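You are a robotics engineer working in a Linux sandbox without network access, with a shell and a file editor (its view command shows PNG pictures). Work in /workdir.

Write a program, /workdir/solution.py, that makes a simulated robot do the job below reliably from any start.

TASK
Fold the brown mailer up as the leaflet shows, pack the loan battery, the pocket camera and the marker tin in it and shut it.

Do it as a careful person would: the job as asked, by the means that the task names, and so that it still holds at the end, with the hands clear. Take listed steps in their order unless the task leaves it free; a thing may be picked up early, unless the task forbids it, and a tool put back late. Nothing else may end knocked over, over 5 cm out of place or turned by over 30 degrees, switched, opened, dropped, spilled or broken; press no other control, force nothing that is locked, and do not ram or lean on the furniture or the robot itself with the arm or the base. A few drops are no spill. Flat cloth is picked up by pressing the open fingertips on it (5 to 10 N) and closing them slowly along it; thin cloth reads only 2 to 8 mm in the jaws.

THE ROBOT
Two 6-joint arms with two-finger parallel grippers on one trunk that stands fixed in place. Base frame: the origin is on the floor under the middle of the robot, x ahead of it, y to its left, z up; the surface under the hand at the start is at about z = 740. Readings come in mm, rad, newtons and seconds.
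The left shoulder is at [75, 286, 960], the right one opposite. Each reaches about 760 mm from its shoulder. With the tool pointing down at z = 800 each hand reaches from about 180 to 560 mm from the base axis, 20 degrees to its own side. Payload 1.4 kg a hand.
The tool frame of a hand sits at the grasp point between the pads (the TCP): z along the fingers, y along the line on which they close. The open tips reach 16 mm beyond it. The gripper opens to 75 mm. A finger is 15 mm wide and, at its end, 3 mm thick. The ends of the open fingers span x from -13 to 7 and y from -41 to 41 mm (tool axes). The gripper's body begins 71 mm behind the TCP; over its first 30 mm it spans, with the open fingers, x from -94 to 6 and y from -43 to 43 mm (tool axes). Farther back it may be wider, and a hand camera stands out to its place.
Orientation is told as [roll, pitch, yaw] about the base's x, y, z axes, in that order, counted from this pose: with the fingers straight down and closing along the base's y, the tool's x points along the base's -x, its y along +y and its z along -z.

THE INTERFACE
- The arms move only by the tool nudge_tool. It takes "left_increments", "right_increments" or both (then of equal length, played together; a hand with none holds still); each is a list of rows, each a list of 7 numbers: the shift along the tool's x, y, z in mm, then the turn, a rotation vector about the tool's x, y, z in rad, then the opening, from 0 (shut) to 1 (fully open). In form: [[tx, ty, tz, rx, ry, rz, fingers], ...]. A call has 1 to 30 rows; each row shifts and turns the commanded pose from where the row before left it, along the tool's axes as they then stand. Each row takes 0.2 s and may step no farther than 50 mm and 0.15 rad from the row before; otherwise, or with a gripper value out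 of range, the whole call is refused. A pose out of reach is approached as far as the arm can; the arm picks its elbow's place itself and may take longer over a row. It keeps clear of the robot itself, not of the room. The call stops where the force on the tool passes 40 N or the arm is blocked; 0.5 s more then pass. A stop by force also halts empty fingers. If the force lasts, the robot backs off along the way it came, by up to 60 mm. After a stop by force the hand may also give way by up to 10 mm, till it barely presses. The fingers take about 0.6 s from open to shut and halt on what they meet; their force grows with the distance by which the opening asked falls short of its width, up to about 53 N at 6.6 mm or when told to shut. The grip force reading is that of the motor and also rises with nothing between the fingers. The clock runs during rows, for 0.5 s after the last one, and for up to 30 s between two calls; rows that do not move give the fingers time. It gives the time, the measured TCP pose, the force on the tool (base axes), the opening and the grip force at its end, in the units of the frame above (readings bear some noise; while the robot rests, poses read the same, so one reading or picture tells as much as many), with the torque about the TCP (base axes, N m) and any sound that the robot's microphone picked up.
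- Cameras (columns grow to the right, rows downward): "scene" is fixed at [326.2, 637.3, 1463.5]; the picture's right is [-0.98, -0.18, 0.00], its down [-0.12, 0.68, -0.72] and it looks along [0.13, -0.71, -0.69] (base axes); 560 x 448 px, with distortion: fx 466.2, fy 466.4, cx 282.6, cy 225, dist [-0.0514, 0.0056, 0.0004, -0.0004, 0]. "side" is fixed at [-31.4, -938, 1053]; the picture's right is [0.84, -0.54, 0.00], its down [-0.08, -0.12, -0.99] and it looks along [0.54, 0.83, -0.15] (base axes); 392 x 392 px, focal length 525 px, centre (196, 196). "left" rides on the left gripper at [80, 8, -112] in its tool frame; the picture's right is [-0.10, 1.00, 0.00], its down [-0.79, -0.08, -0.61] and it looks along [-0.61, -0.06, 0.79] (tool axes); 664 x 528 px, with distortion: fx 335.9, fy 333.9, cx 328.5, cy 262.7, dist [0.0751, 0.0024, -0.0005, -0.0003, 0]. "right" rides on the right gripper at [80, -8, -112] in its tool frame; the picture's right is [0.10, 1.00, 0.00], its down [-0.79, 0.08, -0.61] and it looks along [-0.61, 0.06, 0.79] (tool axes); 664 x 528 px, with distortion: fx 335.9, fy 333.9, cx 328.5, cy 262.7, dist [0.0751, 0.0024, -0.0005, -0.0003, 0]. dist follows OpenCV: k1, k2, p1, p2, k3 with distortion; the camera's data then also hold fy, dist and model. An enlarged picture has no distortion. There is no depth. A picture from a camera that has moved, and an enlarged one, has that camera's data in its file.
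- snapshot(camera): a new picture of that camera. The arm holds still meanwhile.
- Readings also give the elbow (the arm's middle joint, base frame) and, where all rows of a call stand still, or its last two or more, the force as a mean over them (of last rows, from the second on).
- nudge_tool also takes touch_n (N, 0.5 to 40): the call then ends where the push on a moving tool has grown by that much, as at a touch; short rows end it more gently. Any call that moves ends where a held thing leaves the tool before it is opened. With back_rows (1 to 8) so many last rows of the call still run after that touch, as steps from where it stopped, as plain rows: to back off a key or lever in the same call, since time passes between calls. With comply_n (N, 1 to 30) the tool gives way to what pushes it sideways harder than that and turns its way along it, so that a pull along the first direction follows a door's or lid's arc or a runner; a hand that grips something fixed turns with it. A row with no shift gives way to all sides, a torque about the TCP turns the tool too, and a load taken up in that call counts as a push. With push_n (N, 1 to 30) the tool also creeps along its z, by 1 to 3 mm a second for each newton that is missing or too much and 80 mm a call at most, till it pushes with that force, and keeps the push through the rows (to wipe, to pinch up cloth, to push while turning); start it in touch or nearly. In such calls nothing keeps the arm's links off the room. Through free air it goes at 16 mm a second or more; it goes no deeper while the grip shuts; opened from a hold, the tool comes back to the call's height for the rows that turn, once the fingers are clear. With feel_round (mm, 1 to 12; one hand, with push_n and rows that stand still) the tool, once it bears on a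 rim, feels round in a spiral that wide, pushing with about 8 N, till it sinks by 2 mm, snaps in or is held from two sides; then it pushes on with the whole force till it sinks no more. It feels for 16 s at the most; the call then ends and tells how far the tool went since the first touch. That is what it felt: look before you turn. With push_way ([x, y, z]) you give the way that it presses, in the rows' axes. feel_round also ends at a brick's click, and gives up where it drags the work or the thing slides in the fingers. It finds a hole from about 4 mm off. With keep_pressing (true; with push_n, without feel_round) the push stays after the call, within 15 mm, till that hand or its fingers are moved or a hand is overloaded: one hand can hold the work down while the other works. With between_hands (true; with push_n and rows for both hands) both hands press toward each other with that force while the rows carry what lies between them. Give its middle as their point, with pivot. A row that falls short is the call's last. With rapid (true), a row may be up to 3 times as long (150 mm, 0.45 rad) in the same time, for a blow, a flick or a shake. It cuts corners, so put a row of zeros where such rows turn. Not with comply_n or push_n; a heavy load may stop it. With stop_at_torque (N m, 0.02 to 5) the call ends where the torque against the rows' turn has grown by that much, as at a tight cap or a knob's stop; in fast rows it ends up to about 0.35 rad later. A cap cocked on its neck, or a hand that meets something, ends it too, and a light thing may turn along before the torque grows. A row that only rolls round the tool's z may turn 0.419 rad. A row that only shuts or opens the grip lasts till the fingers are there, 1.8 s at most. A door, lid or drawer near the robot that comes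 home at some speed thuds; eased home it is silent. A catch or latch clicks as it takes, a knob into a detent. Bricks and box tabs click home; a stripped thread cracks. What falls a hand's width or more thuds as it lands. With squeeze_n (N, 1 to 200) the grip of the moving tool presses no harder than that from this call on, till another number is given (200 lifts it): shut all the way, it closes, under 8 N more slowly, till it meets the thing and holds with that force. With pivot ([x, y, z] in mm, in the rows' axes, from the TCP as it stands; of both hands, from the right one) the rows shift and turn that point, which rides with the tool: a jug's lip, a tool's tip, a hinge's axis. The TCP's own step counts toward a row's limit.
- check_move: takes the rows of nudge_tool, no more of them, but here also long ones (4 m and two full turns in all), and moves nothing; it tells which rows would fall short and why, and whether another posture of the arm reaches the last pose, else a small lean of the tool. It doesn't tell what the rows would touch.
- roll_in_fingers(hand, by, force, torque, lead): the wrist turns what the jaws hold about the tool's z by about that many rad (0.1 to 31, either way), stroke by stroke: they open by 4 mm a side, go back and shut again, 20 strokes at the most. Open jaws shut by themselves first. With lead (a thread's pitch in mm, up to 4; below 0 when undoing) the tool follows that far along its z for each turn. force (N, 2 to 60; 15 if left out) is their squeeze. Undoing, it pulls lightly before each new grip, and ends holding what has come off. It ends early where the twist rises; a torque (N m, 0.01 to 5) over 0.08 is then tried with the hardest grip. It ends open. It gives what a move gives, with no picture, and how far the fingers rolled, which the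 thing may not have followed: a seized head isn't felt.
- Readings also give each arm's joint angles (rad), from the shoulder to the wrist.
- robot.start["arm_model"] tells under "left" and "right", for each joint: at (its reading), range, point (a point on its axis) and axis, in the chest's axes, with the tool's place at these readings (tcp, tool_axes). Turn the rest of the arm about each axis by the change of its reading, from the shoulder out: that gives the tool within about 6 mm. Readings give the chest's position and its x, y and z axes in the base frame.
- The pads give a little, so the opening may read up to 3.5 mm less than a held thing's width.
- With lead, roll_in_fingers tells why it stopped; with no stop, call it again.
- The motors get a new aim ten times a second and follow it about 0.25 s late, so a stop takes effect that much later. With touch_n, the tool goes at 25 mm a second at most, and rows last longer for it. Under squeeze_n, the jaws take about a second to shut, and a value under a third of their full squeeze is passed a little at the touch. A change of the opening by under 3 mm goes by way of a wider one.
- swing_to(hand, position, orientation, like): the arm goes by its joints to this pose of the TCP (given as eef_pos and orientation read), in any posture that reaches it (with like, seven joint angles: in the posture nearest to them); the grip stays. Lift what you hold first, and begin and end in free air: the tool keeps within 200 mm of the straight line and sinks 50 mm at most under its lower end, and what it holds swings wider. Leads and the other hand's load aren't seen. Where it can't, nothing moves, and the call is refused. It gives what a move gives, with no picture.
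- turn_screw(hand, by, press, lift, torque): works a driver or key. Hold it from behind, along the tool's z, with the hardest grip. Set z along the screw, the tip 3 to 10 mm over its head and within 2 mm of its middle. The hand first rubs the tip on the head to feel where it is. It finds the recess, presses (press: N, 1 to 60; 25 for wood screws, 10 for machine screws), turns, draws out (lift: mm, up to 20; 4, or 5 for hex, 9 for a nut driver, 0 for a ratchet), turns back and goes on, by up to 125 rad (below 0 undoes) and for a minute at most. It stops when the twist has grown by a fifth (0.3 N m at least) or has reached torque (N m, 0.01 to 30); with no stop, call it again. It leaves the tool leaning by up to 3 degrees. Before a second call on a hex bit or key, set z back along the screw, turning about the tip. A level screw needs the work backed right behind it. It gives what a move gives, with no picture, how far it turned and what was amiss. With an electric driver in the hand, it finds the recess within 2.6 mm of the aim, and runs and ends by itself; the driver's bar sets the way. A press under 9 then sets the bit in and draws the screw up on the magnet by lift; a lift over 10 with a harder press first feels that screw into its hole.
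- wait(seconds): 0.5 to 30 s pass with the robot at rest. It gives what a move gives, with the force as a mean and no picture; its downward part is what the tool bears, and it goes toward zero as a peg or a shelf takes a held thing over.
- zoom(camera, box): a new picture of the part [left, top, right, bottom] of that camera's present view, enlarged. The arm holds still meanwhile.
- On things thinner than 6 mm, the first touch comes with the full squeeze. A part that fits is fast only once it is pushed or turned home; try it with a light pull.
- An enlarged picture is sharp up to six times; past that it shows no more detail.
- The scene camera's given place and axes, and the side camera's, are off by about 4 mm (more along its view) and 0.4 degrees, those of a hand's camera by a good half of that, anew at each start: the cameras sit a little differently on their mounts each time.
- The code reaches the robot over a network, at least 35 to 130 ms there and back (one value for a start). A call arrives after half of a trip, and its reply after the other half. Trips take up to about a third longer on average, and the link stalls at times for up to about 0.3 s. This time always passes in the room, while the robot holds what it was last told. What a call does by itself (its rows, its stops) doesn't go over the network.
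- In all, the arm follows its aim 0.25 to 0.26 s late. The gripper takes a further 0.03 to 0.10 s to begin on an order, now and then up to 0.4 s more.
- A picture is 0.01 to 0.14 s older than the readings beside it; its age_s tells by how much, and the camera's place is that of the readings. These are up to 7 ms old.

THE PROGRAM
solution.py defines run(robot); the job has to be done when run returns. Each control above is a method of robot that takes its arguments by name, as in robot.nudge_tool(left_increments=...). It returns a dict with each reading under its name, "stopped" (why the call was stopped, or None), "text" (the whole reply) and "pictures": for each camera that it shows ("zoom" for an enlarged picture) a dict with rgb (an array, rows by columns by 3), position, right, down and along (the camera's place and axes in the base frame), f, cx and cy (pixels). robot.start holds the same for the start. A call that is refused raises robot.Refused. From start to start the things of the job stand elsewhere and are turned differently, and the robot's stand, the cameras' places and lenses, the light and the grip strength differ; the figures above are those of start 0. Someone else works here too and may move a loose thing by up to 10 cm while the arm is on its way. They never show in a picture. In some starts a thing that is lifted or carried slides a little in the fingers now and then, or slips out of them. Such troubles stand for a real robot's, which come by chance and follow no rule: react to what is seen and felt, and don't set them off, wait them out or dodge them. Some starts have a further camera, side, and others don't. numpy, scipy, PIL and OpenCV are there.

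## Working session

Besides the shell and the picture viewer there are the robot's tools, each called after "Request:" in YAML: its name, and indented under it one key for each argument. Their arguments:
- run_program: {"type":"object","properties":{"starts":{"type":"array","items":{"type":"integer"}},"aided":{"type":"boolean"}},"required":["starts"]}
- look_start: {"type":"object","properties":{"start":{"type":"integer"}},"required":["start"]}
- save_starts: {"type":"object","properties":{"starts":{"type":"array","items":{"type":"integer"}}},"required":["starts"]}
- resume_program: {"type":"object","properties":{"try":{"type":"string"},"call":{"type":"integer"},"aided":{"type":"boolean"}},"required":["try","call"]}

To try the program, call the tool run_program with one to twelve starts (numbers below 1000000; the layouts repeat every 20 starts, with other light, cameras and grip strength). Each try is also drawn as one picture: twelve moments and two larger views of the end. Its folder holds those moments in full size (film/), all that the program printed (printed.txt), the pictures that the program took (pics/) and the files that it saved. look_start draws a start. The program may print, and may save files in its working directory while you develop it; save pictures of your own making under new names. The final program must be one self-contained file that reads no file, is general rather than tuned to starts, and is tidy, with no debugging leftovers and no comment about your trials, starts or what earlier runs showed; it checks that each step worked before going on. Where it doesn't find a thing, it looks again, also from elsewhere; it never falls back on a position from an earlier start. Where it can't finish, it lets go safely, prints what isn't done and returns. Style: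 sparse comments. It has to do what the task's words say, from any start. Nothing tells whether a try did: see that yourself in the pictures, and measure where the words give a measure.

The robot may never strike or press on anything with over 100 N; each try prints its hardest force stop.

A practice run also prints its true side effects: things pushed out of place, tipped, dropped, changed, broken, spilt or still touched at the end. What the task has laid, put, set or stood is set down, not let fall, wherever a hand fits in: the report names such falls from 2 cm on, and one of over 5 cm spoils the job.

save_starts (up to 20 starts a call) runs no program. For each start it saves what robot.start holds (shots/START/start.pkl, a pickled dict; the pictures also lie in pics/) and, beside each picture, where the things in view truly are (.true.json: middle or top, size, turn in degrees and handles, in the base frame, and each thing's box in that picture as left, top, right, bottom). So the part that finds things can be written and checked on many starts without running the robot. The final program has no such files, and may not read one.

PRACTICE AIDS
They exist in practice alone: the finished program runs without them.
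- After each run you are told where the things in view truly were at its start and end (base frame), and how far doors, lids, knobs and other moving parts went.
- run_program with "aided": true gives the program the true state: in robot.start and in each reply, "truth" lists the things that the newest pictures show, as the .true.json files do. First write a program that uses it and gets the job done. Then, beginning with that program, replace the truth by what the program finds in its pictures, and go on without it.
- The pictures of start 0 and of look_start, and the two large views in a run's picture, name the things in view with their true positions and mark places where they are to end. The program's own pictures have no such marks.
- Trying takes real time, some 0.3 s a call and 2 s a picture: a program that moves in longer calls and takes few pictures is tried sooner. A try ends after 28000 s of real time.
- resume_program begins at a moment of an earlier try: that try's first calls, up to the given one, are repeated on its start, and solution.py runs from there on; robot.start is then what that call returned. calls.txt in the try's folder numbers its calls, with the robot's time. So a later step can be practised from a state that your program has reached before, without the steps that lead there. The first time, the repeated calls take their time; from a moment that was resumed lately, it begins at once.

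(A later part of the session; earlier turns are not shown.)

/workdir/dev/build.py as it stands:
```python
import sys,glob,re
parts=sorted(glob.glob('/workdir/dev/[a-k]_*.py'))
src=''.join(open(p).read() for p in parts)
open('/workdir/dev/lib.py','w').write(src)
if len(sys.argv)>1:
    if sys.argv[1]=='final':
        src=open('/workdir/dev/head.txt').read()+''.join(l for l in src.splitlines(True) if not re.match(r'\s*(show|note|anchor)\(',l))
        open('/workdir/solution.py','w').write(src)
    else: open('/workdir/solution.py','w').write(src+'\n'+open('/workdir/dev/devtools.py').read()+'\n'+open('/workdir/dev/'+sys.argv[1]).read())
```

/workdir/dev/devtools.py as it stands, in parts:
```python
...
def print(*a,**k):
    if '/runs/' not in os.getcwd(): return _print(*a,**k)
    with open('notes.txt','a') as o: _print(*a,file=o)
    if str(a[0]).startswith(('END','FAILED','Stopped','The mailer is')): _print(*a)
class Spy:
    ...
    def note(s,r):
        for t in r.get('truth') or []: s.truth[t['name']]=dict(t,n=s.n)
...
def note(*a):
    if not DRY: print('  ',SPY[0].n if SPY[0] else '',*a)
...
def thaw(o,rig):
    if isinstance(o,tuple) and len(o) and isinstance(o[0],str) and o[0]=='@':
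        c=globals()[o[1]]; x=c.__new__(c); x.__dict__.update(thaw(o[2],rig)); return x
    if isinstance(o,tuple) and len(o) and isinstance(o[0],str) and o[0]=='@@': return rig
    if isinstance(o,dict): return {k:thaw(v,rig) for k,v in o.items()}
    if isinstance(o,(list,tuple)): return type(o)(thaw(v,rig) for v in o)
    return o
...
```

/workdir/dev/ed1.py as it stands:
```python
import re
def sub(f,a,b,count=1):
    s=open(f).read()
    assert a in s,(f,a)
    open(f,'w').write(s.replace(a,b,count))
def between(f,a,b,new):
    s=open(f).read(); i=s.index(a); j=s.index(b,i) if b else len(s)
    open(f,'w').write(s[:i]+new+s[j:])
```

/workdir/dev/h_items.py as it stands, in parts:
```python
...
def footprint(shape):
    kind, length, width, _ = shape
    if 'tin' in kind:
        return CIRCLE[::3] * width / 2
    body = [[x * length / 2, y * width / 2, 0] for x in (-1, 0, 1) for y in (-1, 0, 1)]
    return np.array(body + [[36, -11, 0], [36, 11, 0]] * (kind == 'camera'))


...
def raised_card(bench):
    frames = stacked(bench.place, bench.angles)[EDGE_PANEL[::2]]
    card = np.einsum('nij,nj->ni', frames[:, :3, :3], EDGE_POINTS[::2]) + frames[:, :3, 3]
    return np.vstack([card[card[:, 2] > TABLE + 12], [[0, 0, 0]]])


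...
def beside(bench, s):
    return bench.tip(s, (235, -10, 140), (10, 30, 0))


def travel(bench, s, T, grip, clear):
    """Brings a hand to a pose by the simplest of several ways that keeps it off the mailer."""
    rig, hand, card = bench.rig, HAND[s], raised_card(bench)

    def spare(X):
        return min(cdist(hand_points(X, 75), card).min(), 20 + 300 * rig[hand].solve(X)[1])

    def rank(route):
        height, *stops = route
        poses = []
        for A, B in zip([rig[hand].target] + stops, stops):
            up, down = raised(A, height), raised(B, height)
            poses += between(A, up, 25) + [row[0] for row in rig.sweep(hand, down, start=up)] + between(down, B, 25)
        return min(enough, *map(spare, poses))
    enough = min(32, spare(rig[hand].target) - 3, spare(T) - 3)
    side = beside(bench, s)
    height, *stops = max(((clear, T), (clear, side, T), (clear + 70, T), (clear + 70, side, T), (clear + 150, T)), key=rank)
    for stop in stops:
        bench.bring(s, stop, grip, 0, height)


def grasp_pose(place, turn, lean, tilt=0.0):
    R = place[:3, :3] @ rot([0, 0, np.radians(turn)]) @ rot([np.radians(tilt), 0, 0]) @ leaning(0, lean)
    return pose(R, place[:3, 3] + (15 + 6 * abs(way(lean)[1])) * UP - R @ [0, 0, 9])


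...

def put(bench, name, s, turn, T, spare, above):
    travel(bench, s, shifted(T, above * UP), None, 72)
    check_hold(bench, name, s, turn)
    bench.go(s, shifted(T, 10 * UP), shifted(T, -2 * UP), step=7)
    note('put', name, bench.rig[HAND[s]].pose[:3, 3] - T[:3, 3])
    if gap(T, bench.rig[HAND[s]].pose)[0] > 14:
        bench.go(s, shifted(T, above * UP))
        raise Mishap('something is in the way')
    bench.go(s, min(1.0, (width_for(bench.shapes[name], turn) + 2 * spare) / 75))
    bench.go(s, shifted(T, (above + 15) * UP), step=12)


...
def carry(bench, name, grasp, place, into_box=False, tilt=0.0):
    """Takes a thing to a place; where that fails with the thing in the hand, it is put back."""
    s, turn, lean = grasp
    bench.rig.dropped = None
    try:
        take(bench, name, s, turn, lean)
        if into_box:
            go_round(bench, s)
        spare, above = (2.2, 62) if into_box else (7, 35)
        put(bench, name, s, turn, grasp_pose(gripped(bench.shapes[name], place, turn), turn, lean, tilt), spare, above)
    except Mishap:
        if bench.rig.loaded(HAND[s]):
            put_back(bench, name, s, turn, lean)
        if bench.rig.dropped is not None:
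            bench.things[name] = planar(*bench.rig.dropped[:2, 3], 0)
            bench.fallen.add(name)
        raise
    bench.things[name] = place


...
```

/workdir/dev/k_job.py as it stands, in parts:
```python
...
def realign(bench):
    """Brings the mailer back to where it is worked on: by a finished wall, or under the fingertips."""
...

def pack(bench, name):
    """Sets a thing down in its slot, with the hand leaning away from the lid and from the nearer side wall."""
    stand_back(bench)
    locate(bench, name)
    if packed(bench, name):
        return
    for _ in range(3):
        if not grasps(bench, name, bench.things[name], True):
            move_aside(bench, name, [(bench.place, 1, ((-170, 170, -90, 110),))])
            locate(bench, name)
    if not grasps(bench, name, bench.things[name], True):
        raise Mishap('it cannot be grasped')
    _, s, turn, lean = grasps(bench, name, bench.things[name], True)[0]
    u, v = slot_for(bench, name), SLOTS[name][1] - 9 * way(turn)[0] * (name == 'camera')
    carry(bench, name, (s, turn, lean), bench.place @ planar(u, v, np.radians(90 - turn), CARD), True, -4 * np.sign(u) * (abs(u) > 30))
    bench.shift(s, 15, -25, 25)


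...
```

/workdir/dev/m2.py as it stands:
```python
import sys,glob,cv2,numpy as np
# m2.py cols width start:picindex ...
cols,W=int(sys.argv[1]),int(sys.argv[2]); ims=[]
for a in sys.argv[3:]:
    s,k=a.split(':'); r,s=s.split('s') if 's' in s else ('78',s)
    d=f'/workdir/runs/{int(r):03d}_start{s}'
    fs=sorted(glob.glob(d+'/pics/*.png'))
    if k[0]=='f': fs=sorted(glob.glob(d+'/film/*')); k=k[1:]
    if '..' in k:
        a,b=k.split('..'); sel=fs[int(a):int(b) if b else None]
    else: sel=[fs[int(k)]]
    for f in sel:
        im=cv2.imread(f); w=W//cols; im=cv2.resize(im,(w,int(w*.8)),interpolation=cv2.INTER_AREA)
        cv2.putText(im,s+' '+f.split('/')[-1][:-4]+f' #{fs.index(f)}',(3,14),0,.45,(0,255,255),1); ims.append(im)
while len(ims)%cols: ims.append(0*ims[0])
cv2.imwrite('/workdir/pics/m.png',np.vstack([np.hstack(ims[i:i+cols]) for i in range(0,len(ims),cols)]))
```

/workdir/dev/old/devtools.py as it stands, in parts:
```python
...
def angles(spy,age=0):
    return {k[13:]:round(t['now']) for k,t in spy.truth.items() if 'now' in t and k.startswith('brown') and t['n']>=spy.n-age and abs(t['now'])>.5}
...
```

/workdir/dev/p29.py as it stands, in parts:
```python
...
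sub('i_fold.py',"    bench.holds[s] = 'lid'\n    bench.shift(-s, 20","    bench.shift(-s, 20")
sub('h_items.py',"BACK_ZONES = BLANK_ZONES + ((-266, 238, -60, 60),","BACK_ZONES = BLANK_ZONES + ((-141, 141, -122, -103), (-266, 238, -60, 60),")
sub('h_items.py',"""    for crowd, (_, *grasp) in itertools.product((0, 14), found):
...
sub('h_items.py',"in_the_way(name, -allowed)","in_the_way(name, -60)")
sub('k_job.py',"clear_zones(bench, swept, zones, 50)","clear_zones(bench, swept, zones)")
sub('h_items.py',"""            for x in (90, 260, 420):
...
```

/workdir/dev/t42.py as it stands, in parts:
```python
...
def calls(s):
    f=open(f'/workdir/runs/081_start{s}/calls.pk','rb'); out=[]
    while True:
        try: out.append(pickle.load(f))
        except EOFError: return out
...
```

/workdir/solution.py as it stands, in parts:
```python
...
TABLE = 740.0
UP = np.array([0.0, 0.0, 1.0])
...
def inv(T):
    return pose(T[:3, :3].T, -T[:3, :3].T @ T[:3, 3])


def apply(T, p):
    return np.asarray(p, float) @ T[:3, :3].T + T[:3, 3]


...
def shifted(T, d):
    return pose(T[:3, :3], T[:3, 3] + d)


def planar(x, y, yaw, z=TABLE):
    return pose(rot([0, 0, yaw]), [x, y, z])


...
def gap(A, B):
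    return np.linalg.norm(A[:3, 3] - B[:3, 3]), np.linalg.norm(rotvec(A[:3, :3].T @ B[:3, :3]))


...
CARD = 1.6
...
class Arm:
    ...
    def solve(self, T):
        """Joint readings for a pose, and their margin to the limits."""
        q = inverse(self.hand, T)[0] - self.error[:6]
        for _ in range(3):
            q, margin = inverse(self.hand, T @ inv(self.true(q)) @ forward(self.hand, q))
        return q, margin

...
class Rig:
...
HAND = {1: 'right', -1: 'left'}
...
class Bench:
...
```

```bash
cd /workdir/dev; python3 m2.py 6 1900 83s141:f5..11 83s146:f5..11; cat ../runs/083_start141/calls.txt | sed -n '1p;330,420p' | cut -c1-110 | awk 'NR%3==1' | head -32
```

```text
1 2.0 s nudge_tool
332 719.8 s nudge_tool
335 727.5 s nudge_tool
338 733.5 s nudge_tool
341 741.9 s nudge_tool
344 747.7 s nudge_tool
347 756.0 s nudge_tool
350 756.2 s snapshot
353 766.6 s nudge_tool
356 770.1 s snapshot
359 775.7 s nudge_tool
362 783.9 s nudge_tool
365 790.6 s nudge_tool
368 797.5 s nudge_tool
371 804.5 s nudge_tool
374 807.4 s snapshot
377 813.0 s nudge_tool
380 821.9 s nudge_tool
383 827.4 s nudge_tool
386 835.0 s nudge_tool
389 840.7 s nudge_tool
392 847.4 s nudge_tool
395 851.8 s snapshot
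398 857.2 s nudge_tool
401 863.2 s wait
404 867.7 s nudge_tool
407 874.4 s nudge_tool
410 877.5 s nudge_tool
413 882.8 s nudge_tool
416 885.1 s snapshot
419 890.5 s nudge_tool
```

View /workdir/pics/m.png

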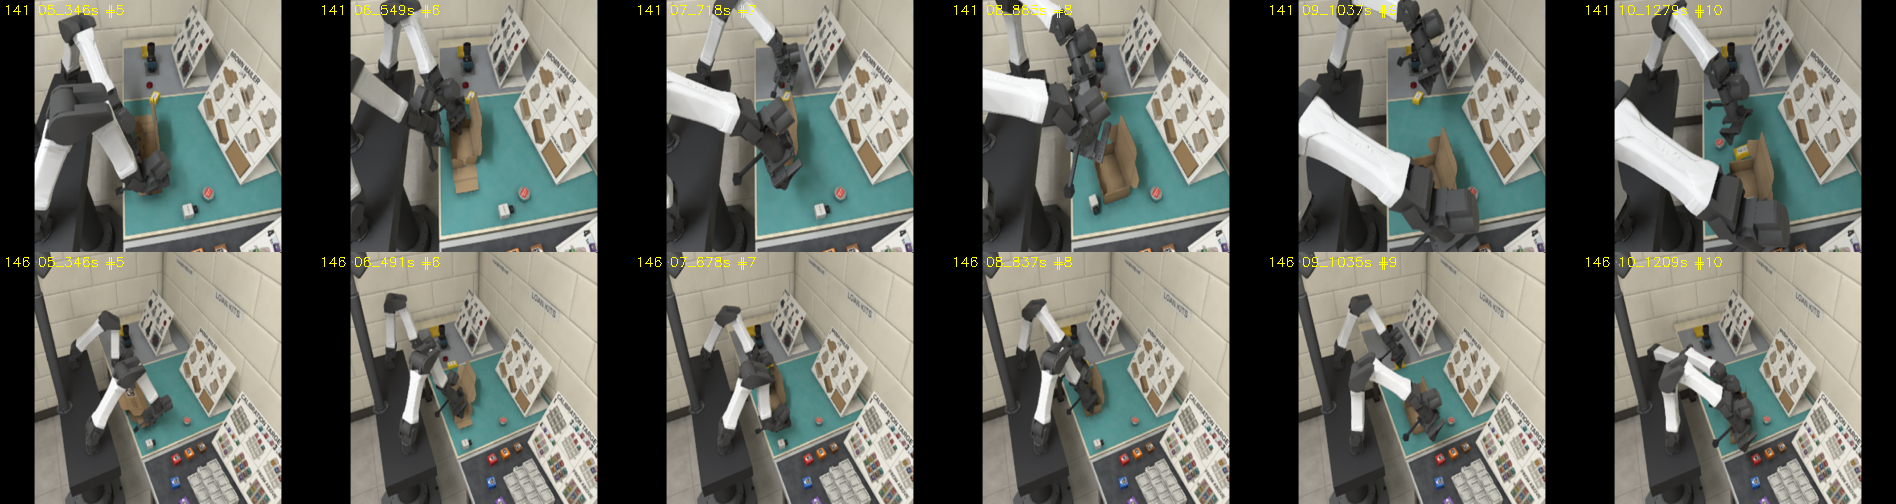

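```bash
cd /workdir/dev; python3 - <<'E'
import glob,cv2,numpy as np
ims=[]
for s,a,b in((141,660,830),(146,690,1000)):
    d=f'/workdir/runs/083_start{s}'
    C=[l.split() for l in open(d+'/calls.txt')]; P=[(int(c[0]),float(c[1]),c[3]) for c in C if c[3] in('snapshot','zoom')]
    fs=sorted(glob.glob(d+'/pics/*.png')); fs=fs[len(fs)-len(P):]
    sel=[(p,f) for p,f in zip(P,fs) if a<p[1]<b and p[2]=='zoom'][:10]
    for p,f in sel:
        im=cv2.resize(cv2.imread(f),(380,304)); cv2.putText(im,f'{s} {p[0]} {p[1]}',(3,16),0,.55,(0,255,255),2); ims.append(im)
    while len(ims)%5: ims.append(ims[0]*0)
cv2.imwrite('/workdir/pics/m.png',np.vstack([np.hstack(ims[i:i+5]) for i in range(0,len(ims),5)]))
E
```

```text
(no output)
```

View /workdir/pics/m.png

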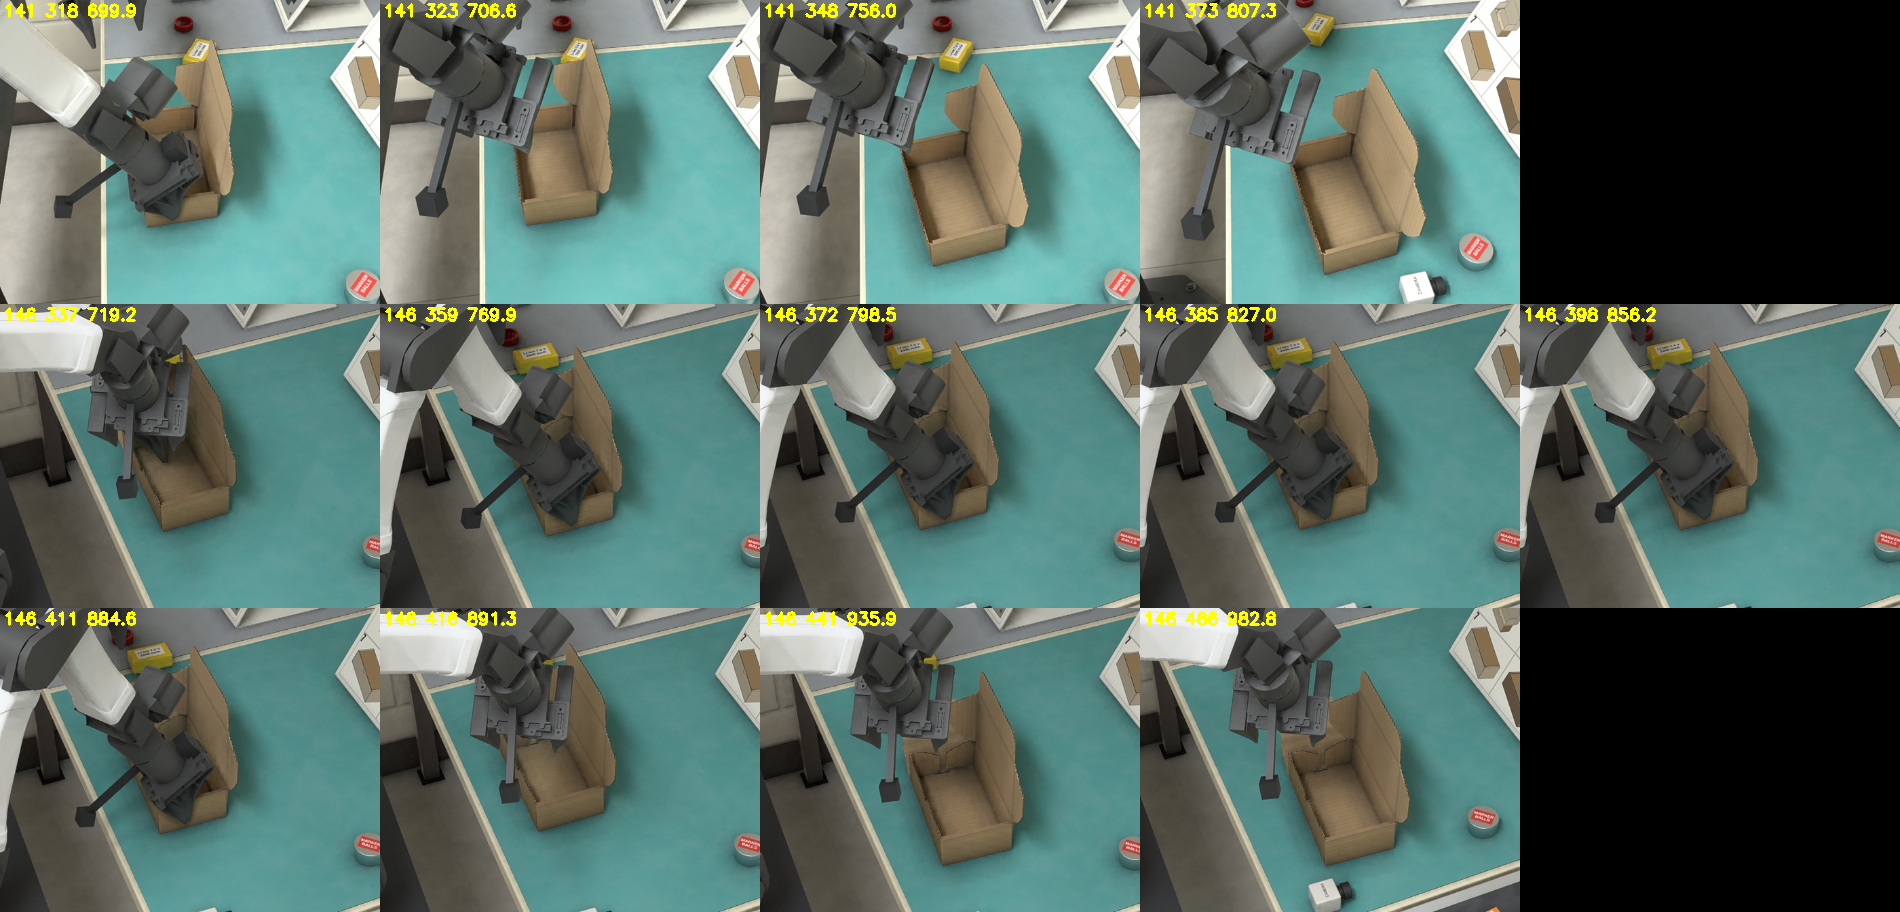

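```bash
cd /workdir/dev; for s in 121 124 127 130 134 126 133; do echo $s $(sed -n '1,/STAGE pack/p' ../runs/081_start$s/notes.txt | grep -o "w[+-]=[-0-9]*" | tail -3); done
cat > p34.py <<'E'
from ed1 import sub
sub('h_items.py','''def travel(bench, s, T, grip, clear):
    """Brings a hand to a pose by the simplest of several ways that keeps it off the mailer."""
    rig, hand, card = bench.rig, HAND[s], raised_card(bench)
''','''def travel(bench, s, T, grip, clear, load=None):
    """Brings a hand to a pose by the simplest of several ways that keeps it off the mailer, and a load's points off the lid."""
    rig, hand, card = bench.rig, HAND[s], raised_card(bench)
    high = card[card[:, 2] > TABLE + 62]
''')
sub('h_items.py','''        return min(enough, *map(spare, poses))
''','''        clips = load is not None and len(high) > 0 and min(cdist(apply(X, load), high).min() for X in poses) < 9
        note('route', height, len(stops), round(min(map(spare, poses))), round(enough), clips)
        return min(enough, *map(spare, poses)) - 8 * clips
''')
sub('h_items.py','''def put(bench, name, s, turn, T, spare, above):
    travel(bench, s, shifted(T, above * UP), None, 72)
''','''def put(bench, name, s, turn, T, place, spare, above):
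    load = np.vstack([footprint(bench.shapes[name]) + z * UP for z in (0, bench.shapes[name][3])])
    travel(bench, s, shifted(T, above * UP), None, 72, apply(inv(T) @ place, load))
''')
sub('h_items.py',"turn, lean, tilt), spare, above)","turn, lean, tilt), place, spare, above)")
sub('k_job.py',"""            pack(bench, name)
            failed""","""            if gap(bench.place, bench.home)[0] > 45:
                realign(bench)
            pack(bench, name)
            failed""")
E
mkdir -p bak33; cp [a-k]_*.py bak33/; python3 p34.py; echo > x0.py; python3 build.py x0.py; cp ../solution.py dev34.py; cp solution_v33.py ../solution.py
cat > t48.py <<'E'
import dev34 as D
from dev34 import *
d='/workdir/runs/081_start121'
n=[int(l.split()[0]) for l in open(d+'/notes.txt') if 'STAGE pack' in l][0]
c=min(int(f.split('_')[-1][:-4]) for f in glob.glob(d+'/ck_*.pkl') if int(f.split('_')[-1][:-4])>n)
_,dd,more,*_=pickle.load(open(f'{d}/ck_{c}.pkl','rb')); rig=Rig.__new__(Rig); rig.__dict__.update(thaw(dd,rig))
b=Bench(rig,None); b.__dict__.update(thaw(more,rig)); D.note=lambda *a:print('   ',*a)
b.bring=lambda s,T,g,a,h:print('  chosen',h)
for wing in (b.angles['wing-'],80):
    b.angles['wing-']=wing; print('wing',wing,'back',b.angles['back'],b.angles['lid'])
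    rig['left'].aim=rig['left'].solve(beside(b,-1))[0]
    place=b.place@planar(-50.5,3,np.pi/2,CARD); T=grasp_pose(place,0,33,4)
    load=np.vstack([footprint(b.shapes['battery'])+z*UP for z in(0,26)])
    travel(b,-1,shifted(T,62*UP),None,72,apply(inv(T)@place,load))
E
timeout 40 python3 t48.py
```

```text
121 w-=-1 w-=-4 w-=-6
124 w-=21 w-=19 w-=16
127 w-=-1 w-=-3 w-=-1
130 w-=15 w-=17 w-=-2
134 w-=18 w-=12 w-=-1
126 w+=14 w+=16 w+=79
133 w+=17 w+=19 w+=2
wing -4.763532150780482 back 89.38261164671064 -0.846429730949174
    route 72 1 8 14 False
    route 72 2 8 14 False
    route 142 1 17 14 False
    route 142 2 17 14 False
    route 222 1 17 14 False
  chosen 142
wing 80 back 89.38261164671064 -0.846429730949174
    route 72 1 3 0 True
    route 72 2 3 0 True
    route 142 1 3 0 True
    route 142 2 3 0 True
    route 222 1 3 0 False
  chosen 222
```

```bash
cd /workdir/dev; python3 build.py final; python3 lint.py; cd /workdir; python3 -c "import solution; print('ok')"; diff dev/solution_v33.py solution.py; grep -n -i "start [0-9]\|trial\|earlier run\|open(\|pickle\|truth" solution.py | head
```

```text
UNUSED global run
2479 lines; longest 136 []
ok
1368,1369c1368,1369
< def travel(bench, s, T, grip, clear):
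<     """Brings a hand to a pose by the simplest of several ways that keeps it off the mailer."""
---
> def travel(bench, s, T, grip, clear, load=None):
>     """Brings a hand to a pose by the simplest of several ways that keeps it off the mailer, and a load's points off the lid."""
1370a1371
>     high = card[card[:, 2] > TABLE + 62]
1381c1382,1383
<         return min(enough, *map(spare, poses))
---
>         clips = load is not None and len(high) > 0 and min(cdist(apply(X, load), high).min() for X in poses) < 9
>         return min(enough, *map(spare, poses)) - 8 * clips
1499,1500c1501,1503
< def put(bench, name, s, turn, T, spare, above):
<     travel(bench, s, shifted(T, above * UP), None, 72)
---
> def put(bench, name, s, turn, T, place, spare, above):
>     load = np.vstack([footprint(bench.shapes[name]) + z * UP for z in (0, bench.shapes[name][3])])
>     travel(bench, s, shifted(T, above * UP), None, 72, apply(inv(T) @ place, load))
1534c1537
<         put(bench, name, s, turn, grasp_pose(gripped(bench.shapes[name], place, turn), turn, lean, tilt), spare, above)
---
>         put(bench, name, s, turn, grasp_pose(gripped(bench.shapes[name], place, turn), turn, lean, tilt), place, spare, above)
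2387a2391,2392
>             if gap(bench.place, bench.home)[0] > 45:
>                 realign(bench)
```

Request:
run_program:
  starts: [161,150,151,152]

```text
start 161: the program ran to its end; ended at 986 s after 473 calls; force stops 0; side effects: none; picture: runs/084_start161/film.png
truly, at the start (base frame, mm): brown mailer middle [422.0, -41.0, 741.0], turned -99.0 degrees; loan battery middle [448.0, 295.0, 753.0], turned 28.0 degrees; brown mailer inside top [426.0, -42.0, 742.0], turned -99.0 degrees; pocket camera middle [475.0, -259.0, 754.0], turned 62.0 degrees; marker tin middle [634.0, -215.0, 752.0], turned 43.0 degrees; brown mailer right front ear middle [330.0, -144.0, 741.0], turned to -0.0 degrees (shut 90.0, open 0.0); brown mailer right wall top middle [399.0, -189.0, 741.0], turned to -0.0 degrees (shut 90.0, open 0.0); brown mailer right inner wall middle [395.0, -217.0, 741.0], turned to 0.0 degrees (shut 90.0, open 0.0); brown mailer right outer wall middle [403.0, -162.0, 741.0], turned to -0.0 degrees (shut 90.0, open 0.0); brown mailer left front ear middle [365.0, 85.0, 741.0], turned to -0.0 degrees (shut 90.0, open 0.0); brown mailer right back ear middle [479.0, -166.0, 741.0], turned to 0.0 degrees (shut 90.0, open 0.0); brown mailer left wall top middle [445.0, 108.0, 741.0], turned to -0.0 degrees (shut 90.0, open 0.0); brown mailer left inner wall middle [449.0, 135.0, 741.0], turned to 0.0 degrees (shut 90.0, open 0.0); brown mailer left outer wall middle [440.0, 80.0, 741.0], turned to -0.0 degrees (shut 90.0, open 0.0); brown mailer front wall middle [346.0, -29.0, 741.0], turned to 0.0 degrees (shut 90.0, open 0.0); brown mailer back wall middle [498.0, -53.0, 741.0], turned to -0.0 degrees (shut 90.0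, open 0.0)
truly, at the end (base frame, mm): brown mailer middle [408.0, 17.0, 741.0], turned -88.0 degrees; loan battery middle [410.0, 76.0, 755.0], turned -1.0 degrees; brown mailer inside top [412.0, 18.0, 742.0], turned -88.0 degrees; pocket camera middle [414.0, -42.0, 756.0], turned 95.0 degrees; marker tin middle [413.0, 17.0, 754.0], turned 46.0 degrees; marker block middle [464.0, -395.0, 752.0], turned 96.0 degrees; new filter middle [464.0, 425.0, 747.0], turned -90.0 degrees; marker block middle [409.0, -495.0, 752.0], turned 82.0 degrees; brown mailer left wall top middle [405.0, 111.0, 793.0], turned to 92.2 degrees (shut 90.0, open 0.0); brown mailer left front ear middle [375.0, 110.0, 766.0], turned to 89.4 degrees (shut 90.0, open 0.0); brown mailer left outer wall middle [405.0, 113.0, 767.0], turned to 89.5 degrees (shut 90.0, open 0.0); brown mailer left inner wall middle [405.0, 108.0, 768.0], turned to 87.0 degrees (shut 90.0, open 0.0); brown mailer left lid wing middle [404.0, 104.0, 772.0], turned to 94.1 degrees (shut 90.0, open 0.0); brown mailer left back ear middle [433.0, 112.0, 765.0], turned to 89.5 degrees (shut 90.0, open 0.0); brown mailer right wall top middle [410.0, -76.0, 793.0], turned to 86.1 degrees (shut 90.0, open 0.0); brown mailer right front ear middle [380.0, -77.0, 766.0], turned to 89.4 degrees (shut 90.0, open 0.0)
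truly, parts that move: brown mailer right front ear turns from 90 (shut) to 0 (open) degrees: -0 at the start, -22.1 to 146.2 on the way, 89.4 at the end; brown mailer right wall top turns from 90 (shut) to 0 (open) degrees: -0 at the start, -0.1 to 100.8 on the way, 86.1 at the end; brown mailer right inner wall turns from 90 (shut) to 0 (open) degrees: 0 at the start, 0 to 108.3 on the way, 93.1 at the end; brown mailer right outer wall turns from 90 (shut) to 0 (open) degrees: -0 at the start, -0.1 to 90.5 on the way, 89.5 at the end; brown mailer left front ear turns from 90 (shut) to 0 (open) degrees: -0 at the start, -22.1 to 144.7 on the way, 89.4 at the end; brown mailer right back ear turns from 90 (shut) to 0 (open) degrees: 0 at the start, -14.4 to 147 on the way, 89.5 at the end; brown mailer left wall top turns from 90 (shut) to 0 (open) degrees: -0 at the start, -0.1 to 100.7 on the way, 92.2 at the end; brown mailer left inner wall turns from 90 (shut) to 0 (open) degrees: 0 at the start, 0 to 107.5 on the way, 87 at the end
The mailer is folded, packed and shut.

start 150: the program ran to its end; ended at 1216 s after 570 calls; force stops 0; side effects: none; picture: runs/084_start150/film.png
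truly, at the start (base frame, mm): brown mailer middle [467.0, 37.0, 741.0], turned -116.0 degrees; loan battery middle [693.0, 303.0, 753.0], turned -99.0 degrees; brown mailer inside top [471.0, 35.0, 742.0], turned -116.0 degrees; pocket camera middle [522.0, -161.0, 754.0], turned 23.0 degrees; marker tin middle [618.0, -160.0, 752.0], turned 147.0 degrees; brown mailer right inner wall middle [388.0, -122.0, 741.0], turned to -0.0 degrees (shut 90.0, open 0.0); brown mailer right wall top middle [400.0, -98.0, 741.0], turned to -0.0 degrees (shut 90.0, open 0.0); brown mailer right front ear middle [348.0, -33.0, 741.0], turned to -0.0 degrees (shut 90.0, open 0.0); brown mailer right outer wall middle [413.0, -72.0, 741.0], turned to -0.0 degrees (shut 90.0, open 0.0); brown mailer right back ear middle [483.0, -100.0, 741.0], turned to 0.0 degrees (shut 90.0, open 0.0); brown mailer front wall middle [399.0, 71.0, 741.0], turned to 0.0 degrees (shut 90.0, open 0.0); brown mailer left front ear middle [451.0, 174.0, 741.0], turned to -0.0 degrees (shut 90.0, open 0.0); brown mailer right lid wing middle [558.0, -127.0, 741.0], turned to 0.0 degrees (shut 90.0, open 0.0); brown mailer back wall middle [536.0, 2.0, 741.0], turned to -0.0 degrees (shut 90.0, open 0.0); marker block middle [464.0, -345.0, 752.0], turned 96.0 degrees; brown mailer left outer wall middle [522.0, 146.0, 741.0], turned to -0.0 degrees (shut 90.0, open 0.0)
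truly, at the end (base frame, mm): brown mailer middle [418.0, 16.0, 741.0], turned -96.0 degrees; loan battery middle [419.0, 76.0, 755.0], turned 0.0 degrees; brown mailer inside top [422.0, 15.0, 742.0], turned -96.0 degrees; pocket camera middle [414.0, -43.0, 756.0], turned 83.0 degrees; marker tin middle [420.0, 14.0, 754.0], turned 121.0 degrees; marker block middle [409.0, -445.0, 752.0], turned 82.0 degrees; marker block middle [464.0, -345.0, 752.0], turned 96.0 degrees; brown mailer left wall top middle [428.0, 109.0, 793.0], turned to 89.7 degrees (shut 90.0, open 0.0); brown mailer left front ear middle [398.0, 112.0, 766.0], turned to 89.4 degrees (shut 90.0, open 0.0); marker block middle [409.0, -545.0, 752.0], turned 6.0 degrees; brown mailer left outer wall middle [428.0, 111.0, 767.0], turned to 89.5 degrees (shut 90.0, open 0.0); brown mailer right wall top middle [408.0, -78.0, 793.0], turned to 88.6 degrees (shut 90.0, open 0.0); brown mailer left inner wall middle [427.0, 106.0, 768.0], turned to 89.5 degrees (shut 90.0, open 0.0); brown mailer left lid wing middle [426.0, 102.0, 772.0], turned to 93.0 degrees (shut 90.0, open 0.0); marker block middle [544.0, -345.0, 752.0], turned -174.0 degrees; brown mailer right front ear middle [379.0, -74.0, 766.0], turned to 89.4 degrees (shut 90.0, open 0.0)
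truly, parts that move: brown mailer right inner wall turns from 90 (shut) to 0 (open) degrees: -0 at the start, -0.9 to 107.3 on the way, 90.6 at the end; brown mailer right wall top turns from 90 (shut) to 0 (open) degrees: -0 at the start, -0.1 to 100.5 on the way, 88.6 at the end; brown mailer right front ear turns from 90 (shut) to 0 (open) degrees: -0 at the start, -19.2 to 147.7 on the way, 89.4 at the end; brown mailer right outer wall turns from 90 (shut) to 0 (open) degrees: -0 at the start, -1 to 90.5 on the way, 89.5 at the end; brown mailer right back ear turns from 90 (shut) to 0 (open) degrees: 0 at the start, -14.8 to 148.6 on the way, 89.5 at the end; brown mailer front wall turns from 90 (shut) to 0 (open) degrees: 0 at the start, 0 to 149.2 on the way, 88.4 at the end; brown mailer left front ear turns from 90 (shut) to 0 (open) degrees: -0 at the start, -19.2 to 148.9 on the way, 89.4 at the end; brown mailer right lid wing turns from 90 (shut) to 0 (open) degrees: 0 at the start, -1.4 to 172 on the way, 92.8 at the end
While trying to straighten the wing: the fingers missed the card
While trying to pack the battery: it is not in the fingers
The mailer is folded, packed and shut.

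start 151: the program ran to its end; ended at 1098 s after 528 calls; force stops 0; side effects: none; picture: runs/084_start151/film.png
truly, at the start (base frame, mm): brown mailer middle [445.0, -79.0, 741.0], turned -94.0 degrees; loan battery middle [552.0, 138.0, 753.0], turned 61.0 degrees; brown mailer inside top [449.0, -79.0, 742.0], turned -94.0 degrees; pocket camera middle [449.0, -390.0, 754.0], turned -162.0 degrees; marker tin middle [593.0, -276.0, 752.0], turned -38.0 degrees; brown mailer right inner wall middle [432.0, -256.0, 741.0], turned to 0.0 degrees (shut 90.0, open 0.0); brown mailer right wall top middle [434.0, -229.0, 741.0], turned to -0.0 degrees (shut 90.0, open 0.0); brown mailer right front ear middle [361.0, -189.0, 741.0], turned to -0.0 degrees (shut 90.0, open 0.0); brown mailer right outer wall middle [436.0, -200.0, 741.0], turned to -0.0 degrees (shut 90.0, open 0.0); brown mailer left front ear middle [378.0, 42.0, 741.0], turned to -0.0 degrees (shut 90.0, open 0.0); brown mailer front wall middle [368.0, -73.0, 741.0], turned to 0.0 degrees (shut 90.0, open 0.0); brown mailer right back ear middle [512.0, -199.0, 741.0], turned to 0.0 degrees (shut 90.0, open 0.0); brown mailer left outer wall middle [453.0, 43.0, 741.0], turned to -0.0 degrees (shut 90.0, open 0.0); brown mailer left wall top middle [455.0, 71.0, 741.0], turned to -0.0 degrees (shut 90.0, open 0.0); brown mailer left inner wall middle [457.0, 99.0, 741.0], turned to 0.0 degrees (shut 90.0, open 0.0); marker block middle [464.0, -495.0, 752.0], turned 96.0 degrees
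truly, at the end (base frame, mm): brown mailer middle [419.0, -25.0, 741.0], turned -90.0 degrees; loan battery middle [421.0, 32.0, 755.0], turned -2.0 degrees; brown mailer inside top [423.0, -25.0, 742.0], turned -90.0 degrees; pocket camera middle [428.0, -87.0, 756.0], turned -82.0 degrees; marker tin middle [424.0, -28.0, 754.0], turned -46.0 degrees; lens hood middle [494.0, 485.0, 864.0], turned -90.0 degrees; new filter middle [464.0, 325.0, 747.0], turned -90.0 degrees; imager lens middle [494.0, 485.0, 832.0], turned -90.0 degrees; brown mailer right wall top middle [418.0, -118.0, 793.0], turned to 86.9 degrees (shut 90.0, open 0.0); brown mailer right front ear middle [388.0, -118.0, 767.0], turned to 89.4 degrees (shut 90.0, open 0.0); lamp ring middle [494.0, 485.0, 803.0], turned -90.0 degrees; brown mailer right outer wall middle [418.0, -121.0, 767.0], turned to 89.5 degrees (shut 90.0, open 0.0); brown mailer right inner wall middle [418.0, -116.0, 768.0], turned to 92.3 degrees (shut 90.0, open 0.0); brown mailer right lid wing middle [418.0, -111.0, 772.0], turned to 93.2 degrees (shut 90.0, open 0.0); marker block middle [464.0, -495.0, 752.0], turned 96.0 degrees; brown mailer right back ear middle [447.0, -118.0, 765.0], turned to 89.4 degrees (shut 90.0, open 0.0)
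truly, parts that move: brown mailer right inner wall turns from 90 (shut) to 0 (open) degrees: 0 at the start, 0 to 109.4 on the way, 92.3 at the end; brown mailer right wall top turns from 90 (shut) to 0 (open) degrees: -0 at the start, -0.2 to 91.7 on the way, 86.9 at the end; brown mailer right front ear turns from 90 (shut) to 0 (open) degrees: -0 at the start, -20.3 to 147.1 on the way, 89.4 at the end; brown mailer right outer wall turns from 90 (shut) to 0 (open) degrees: -0 at the start, -0.6 to 90.5 on the way, 89.5 at the end; brown mailer left front ear turns from 90 (shut) to 0 (open) degrees: -0 at the start, -20.3 to 147.7 on the way, 89.4 at the end; brown mailer front wall turns from 90 (shut) to 0 (open) degrees: 0 at the start, 0 to 149.6 on the way, 86 at the end; brown mailer right back ear turns from 90 (shut) to 0 (open) degrees: 0 at the start, -14.4 to 148.4 on the way, 89.4 at the end; brown mailer left outer wall turns from 90 (shut) to 0 (open) degrees: -0 at the start, -0.3 to 90.5 on the way, 89.5 at the end
While trying to move the battery: the arm does not get there
While trying to straighten the wing: the fingers missed the card
The mailer is folded, packed and shut.

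start 152: the program ran to its end; ended at 1161 s after 549 calls; force stops 1, the hardest at 40 N; side effects: none; picture: runs/084_start152/film.png
truly, at the start (base frame, mm): brown mailer middle [433.0, -34.0, 741.0], turned -125.0 degrees; loan battery middle [438.0, 325.0, 753.0], turned -45.0 degrees; brown mailer inside top [436.0, -36.0, 742.0], turned -125.0 degrees; pocket camera middle [564.0, -205.0, 756.0], turned -114.0 degrees; marker tin middle [681.0, -236.0, 752.0], turned 157.0 degrees; marker block middle [409.0, -495.0, 752.0], turned 82.0 degrees; marker block middle [409.0, -595.0, 752.0], turned 6.0 degrees; brown mailer left front ear middle [436.0, 104.0, 741.0], turned to -0.0 degrees (shut 90.0, open 0.0); brown mailer front wall middle [369.0, 10.0, 741.0], turned to -0.0 degrees (shut 90.0, open 0.0); marker block middle [409.0, -695.0, 752.0], turned -6.0 degrees; brown mailer left outer wall middle [502.0, 67.0, 741.0], turned to -0.0 degrees (shut 90.0, open 0.0); marker block middle [464.0, -395.0, 752.0], turned 96.0 degrees; brown mailer left wall top middle [518.0, 90.0, 741.0], turned to -0.0 degrees (shut 90.0, open 0.0); brown mailer right front ear middle [305.0, -86.0, 741.0], turned to 0.0 degrees (shut 90.0, open 0.0); brown mailer left inner wall middle [534.0, 113.0, 741.0], turned to -0.0 degrees (shut 90.0, open 0.0); brown mailer right outer wall middle [363.0, -134.0, 741.0], turned to 0.0 degrees (shut 90.0, open 0.0)
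truly, at the end (base frame, mm): brown mailer middle [429.0, 3.0, 741.0], turned -92.0 degrees; loan battery middle [429.0, 65.0, 755.0], turned 1.0 degrees; brown mailer inside top [433.0, 3.0, 742.0], turned -92.0 degrees; pocket camera middle [431.0, -58.0, 756.0], turned -87.0 degrees; marker tin middle [437.0, 4.0, 754.0], turned 165.0 degrees; marker block middle [464.0, -395.0, 752.0], turned 96.0 degrees; new filter middle [464.0, 425.0, 747.0], turned -90.0 degrees; marker block middle [409.0, -495.0, 752.0], turned 82.0 degrees; brown mailer left wall top middle [431.0, 97.0, 793.0], turned to 86.0 degrees (shut 90.0, open 0.0); brown mailer left front ear middle [400.0, 98.0, 768.0], turned to 89.4 degrees (shut 90.0, open 0.0); brown mailer right wall top middle [426.0, -90.0, 793.0], turned to 86.8 degrees (shut 90.0, open 0.0); brown mailer right front ear middle [394.0, -89.0, 768.0], turned to 89.4 degrees (shut 90.0, open 0.0); brown mailer left outer wall middle [432.0, 99.0, 767.0], turned to 89.5 degrees (shut 90.0, open 0.0); brown mailer left inner wall middle [431.0, 94.0, 768.0], turned to 93.2 degrees (shut 90.0, open 0.0); brown mailer left lid wing middle [430.0, 90.0, 772.0], turned to 93.2 degrees (shut 90.0, open 0.0); marker block middle [544.0, -395.0, 752.0], turned -174.0 degrees
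truly, parts that move: brown mailer left front ear turns from 90 (shut) to 0 (open) degrees: -0 at the start, -19.6 to 146.1 on the way, 89.4 at the end; brown mailer front wall turns from 90 (shut) to 0 (open) degrees: -0 at the start, -0 to 149.3 on the way, 83.4 at the end; brown mailer left outer wall turns from 90 (shut) to 0 (open) degrees: -0 at the start, -0.2 to 90.5 on the way, 89.5 at the end; brown mailer left wall top turns from 90 (shut) to 0 (open) degrees: -0 at the start, -0.2 to 93.8 on the way, 86 at the end; brown mailer right front ear turns from 90 (shut) to 0 (open) degrees: 0 at the start, -19.6 to 144.2 on the way, 89.4 at the end; brown mailer left inner wall turns from 90 (shut) to 0 (open) degrees: -0 at the start, -0 to 108.7 on the way, 93.2 at the end; brown mailer right outer wall turns from 90 (shut) to 0 (open) degrees: 0 at the start, -0.1 to 90.5 on the way, 89.5 at the end; brown mailer right inner wall turns from 90 (shut) to 0 (open) degrees: -0 at the start, -0.4 to 106.7 on the way, 92.4 at the end
While trying to straighten the wing: the fingers missed the card
The mailer is folded, packed and shut.
```

```bash
cd /workdir/dev; python3 lint.py; python3 - <<'E'
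import cv2,numpy as np,glob
fs=[f'/workdir/runs/083_start{s}/film.png' for s in(144,145,147,148,149)]+[f'/workdir/runs/084_start{s}/film.png' for s in(161,150,151,152)]
ims=[]
for f in fs:
    im=cv2.resize(cv2.imread(f)[600:],(640,200)); cv2.putText(im,f.split('/')[-2],(3,16),0,.55,(0,255,255),2); ims.append(im)
cv2.imwrite('/workdir/pics/m.png',np.vstack([np.hstack(ims[i:i+3]) for i in(0,3,6)]))
E
```

```text
UNUSED global run
2479 lines; longest 136 []
```

View /workdir/pics/m.png

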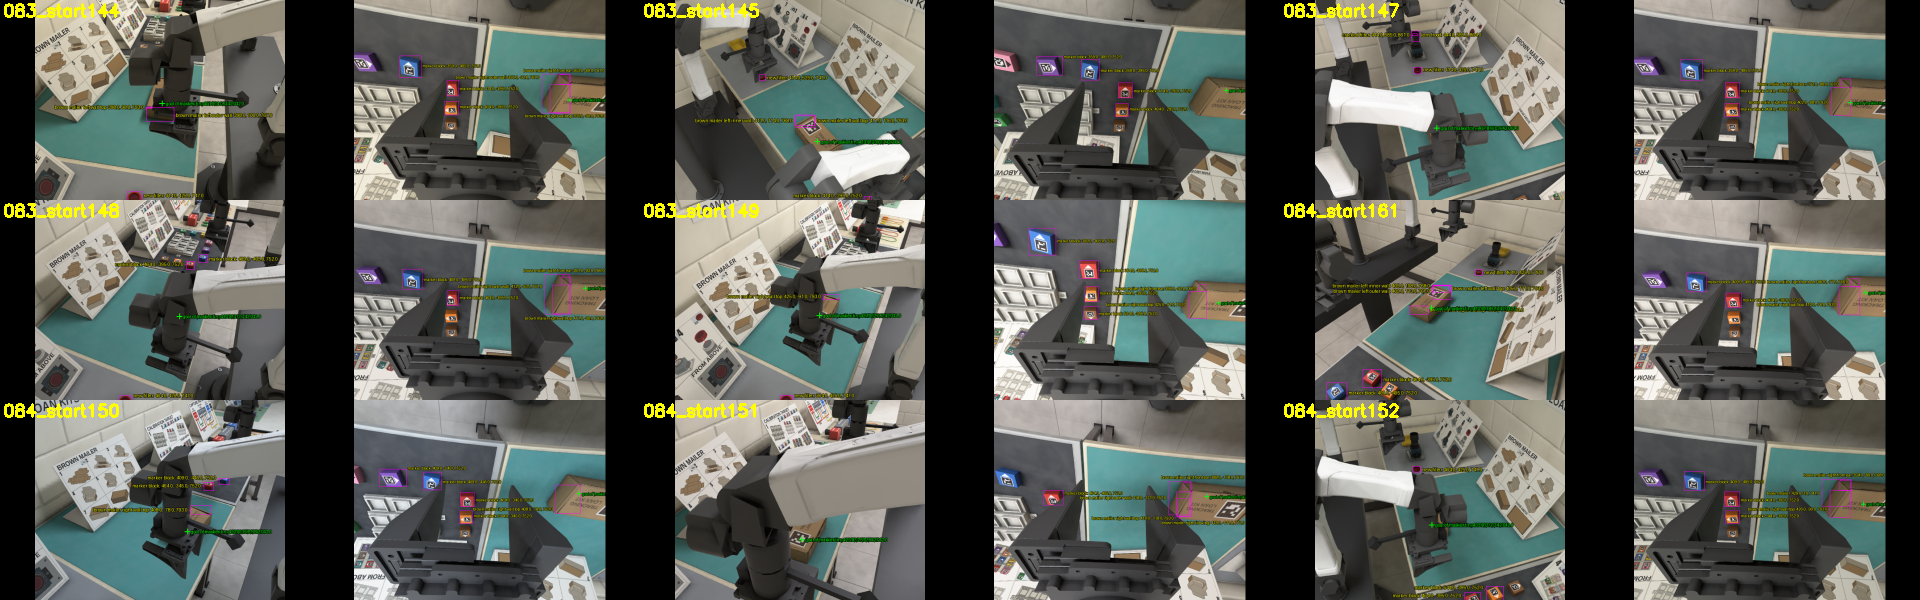

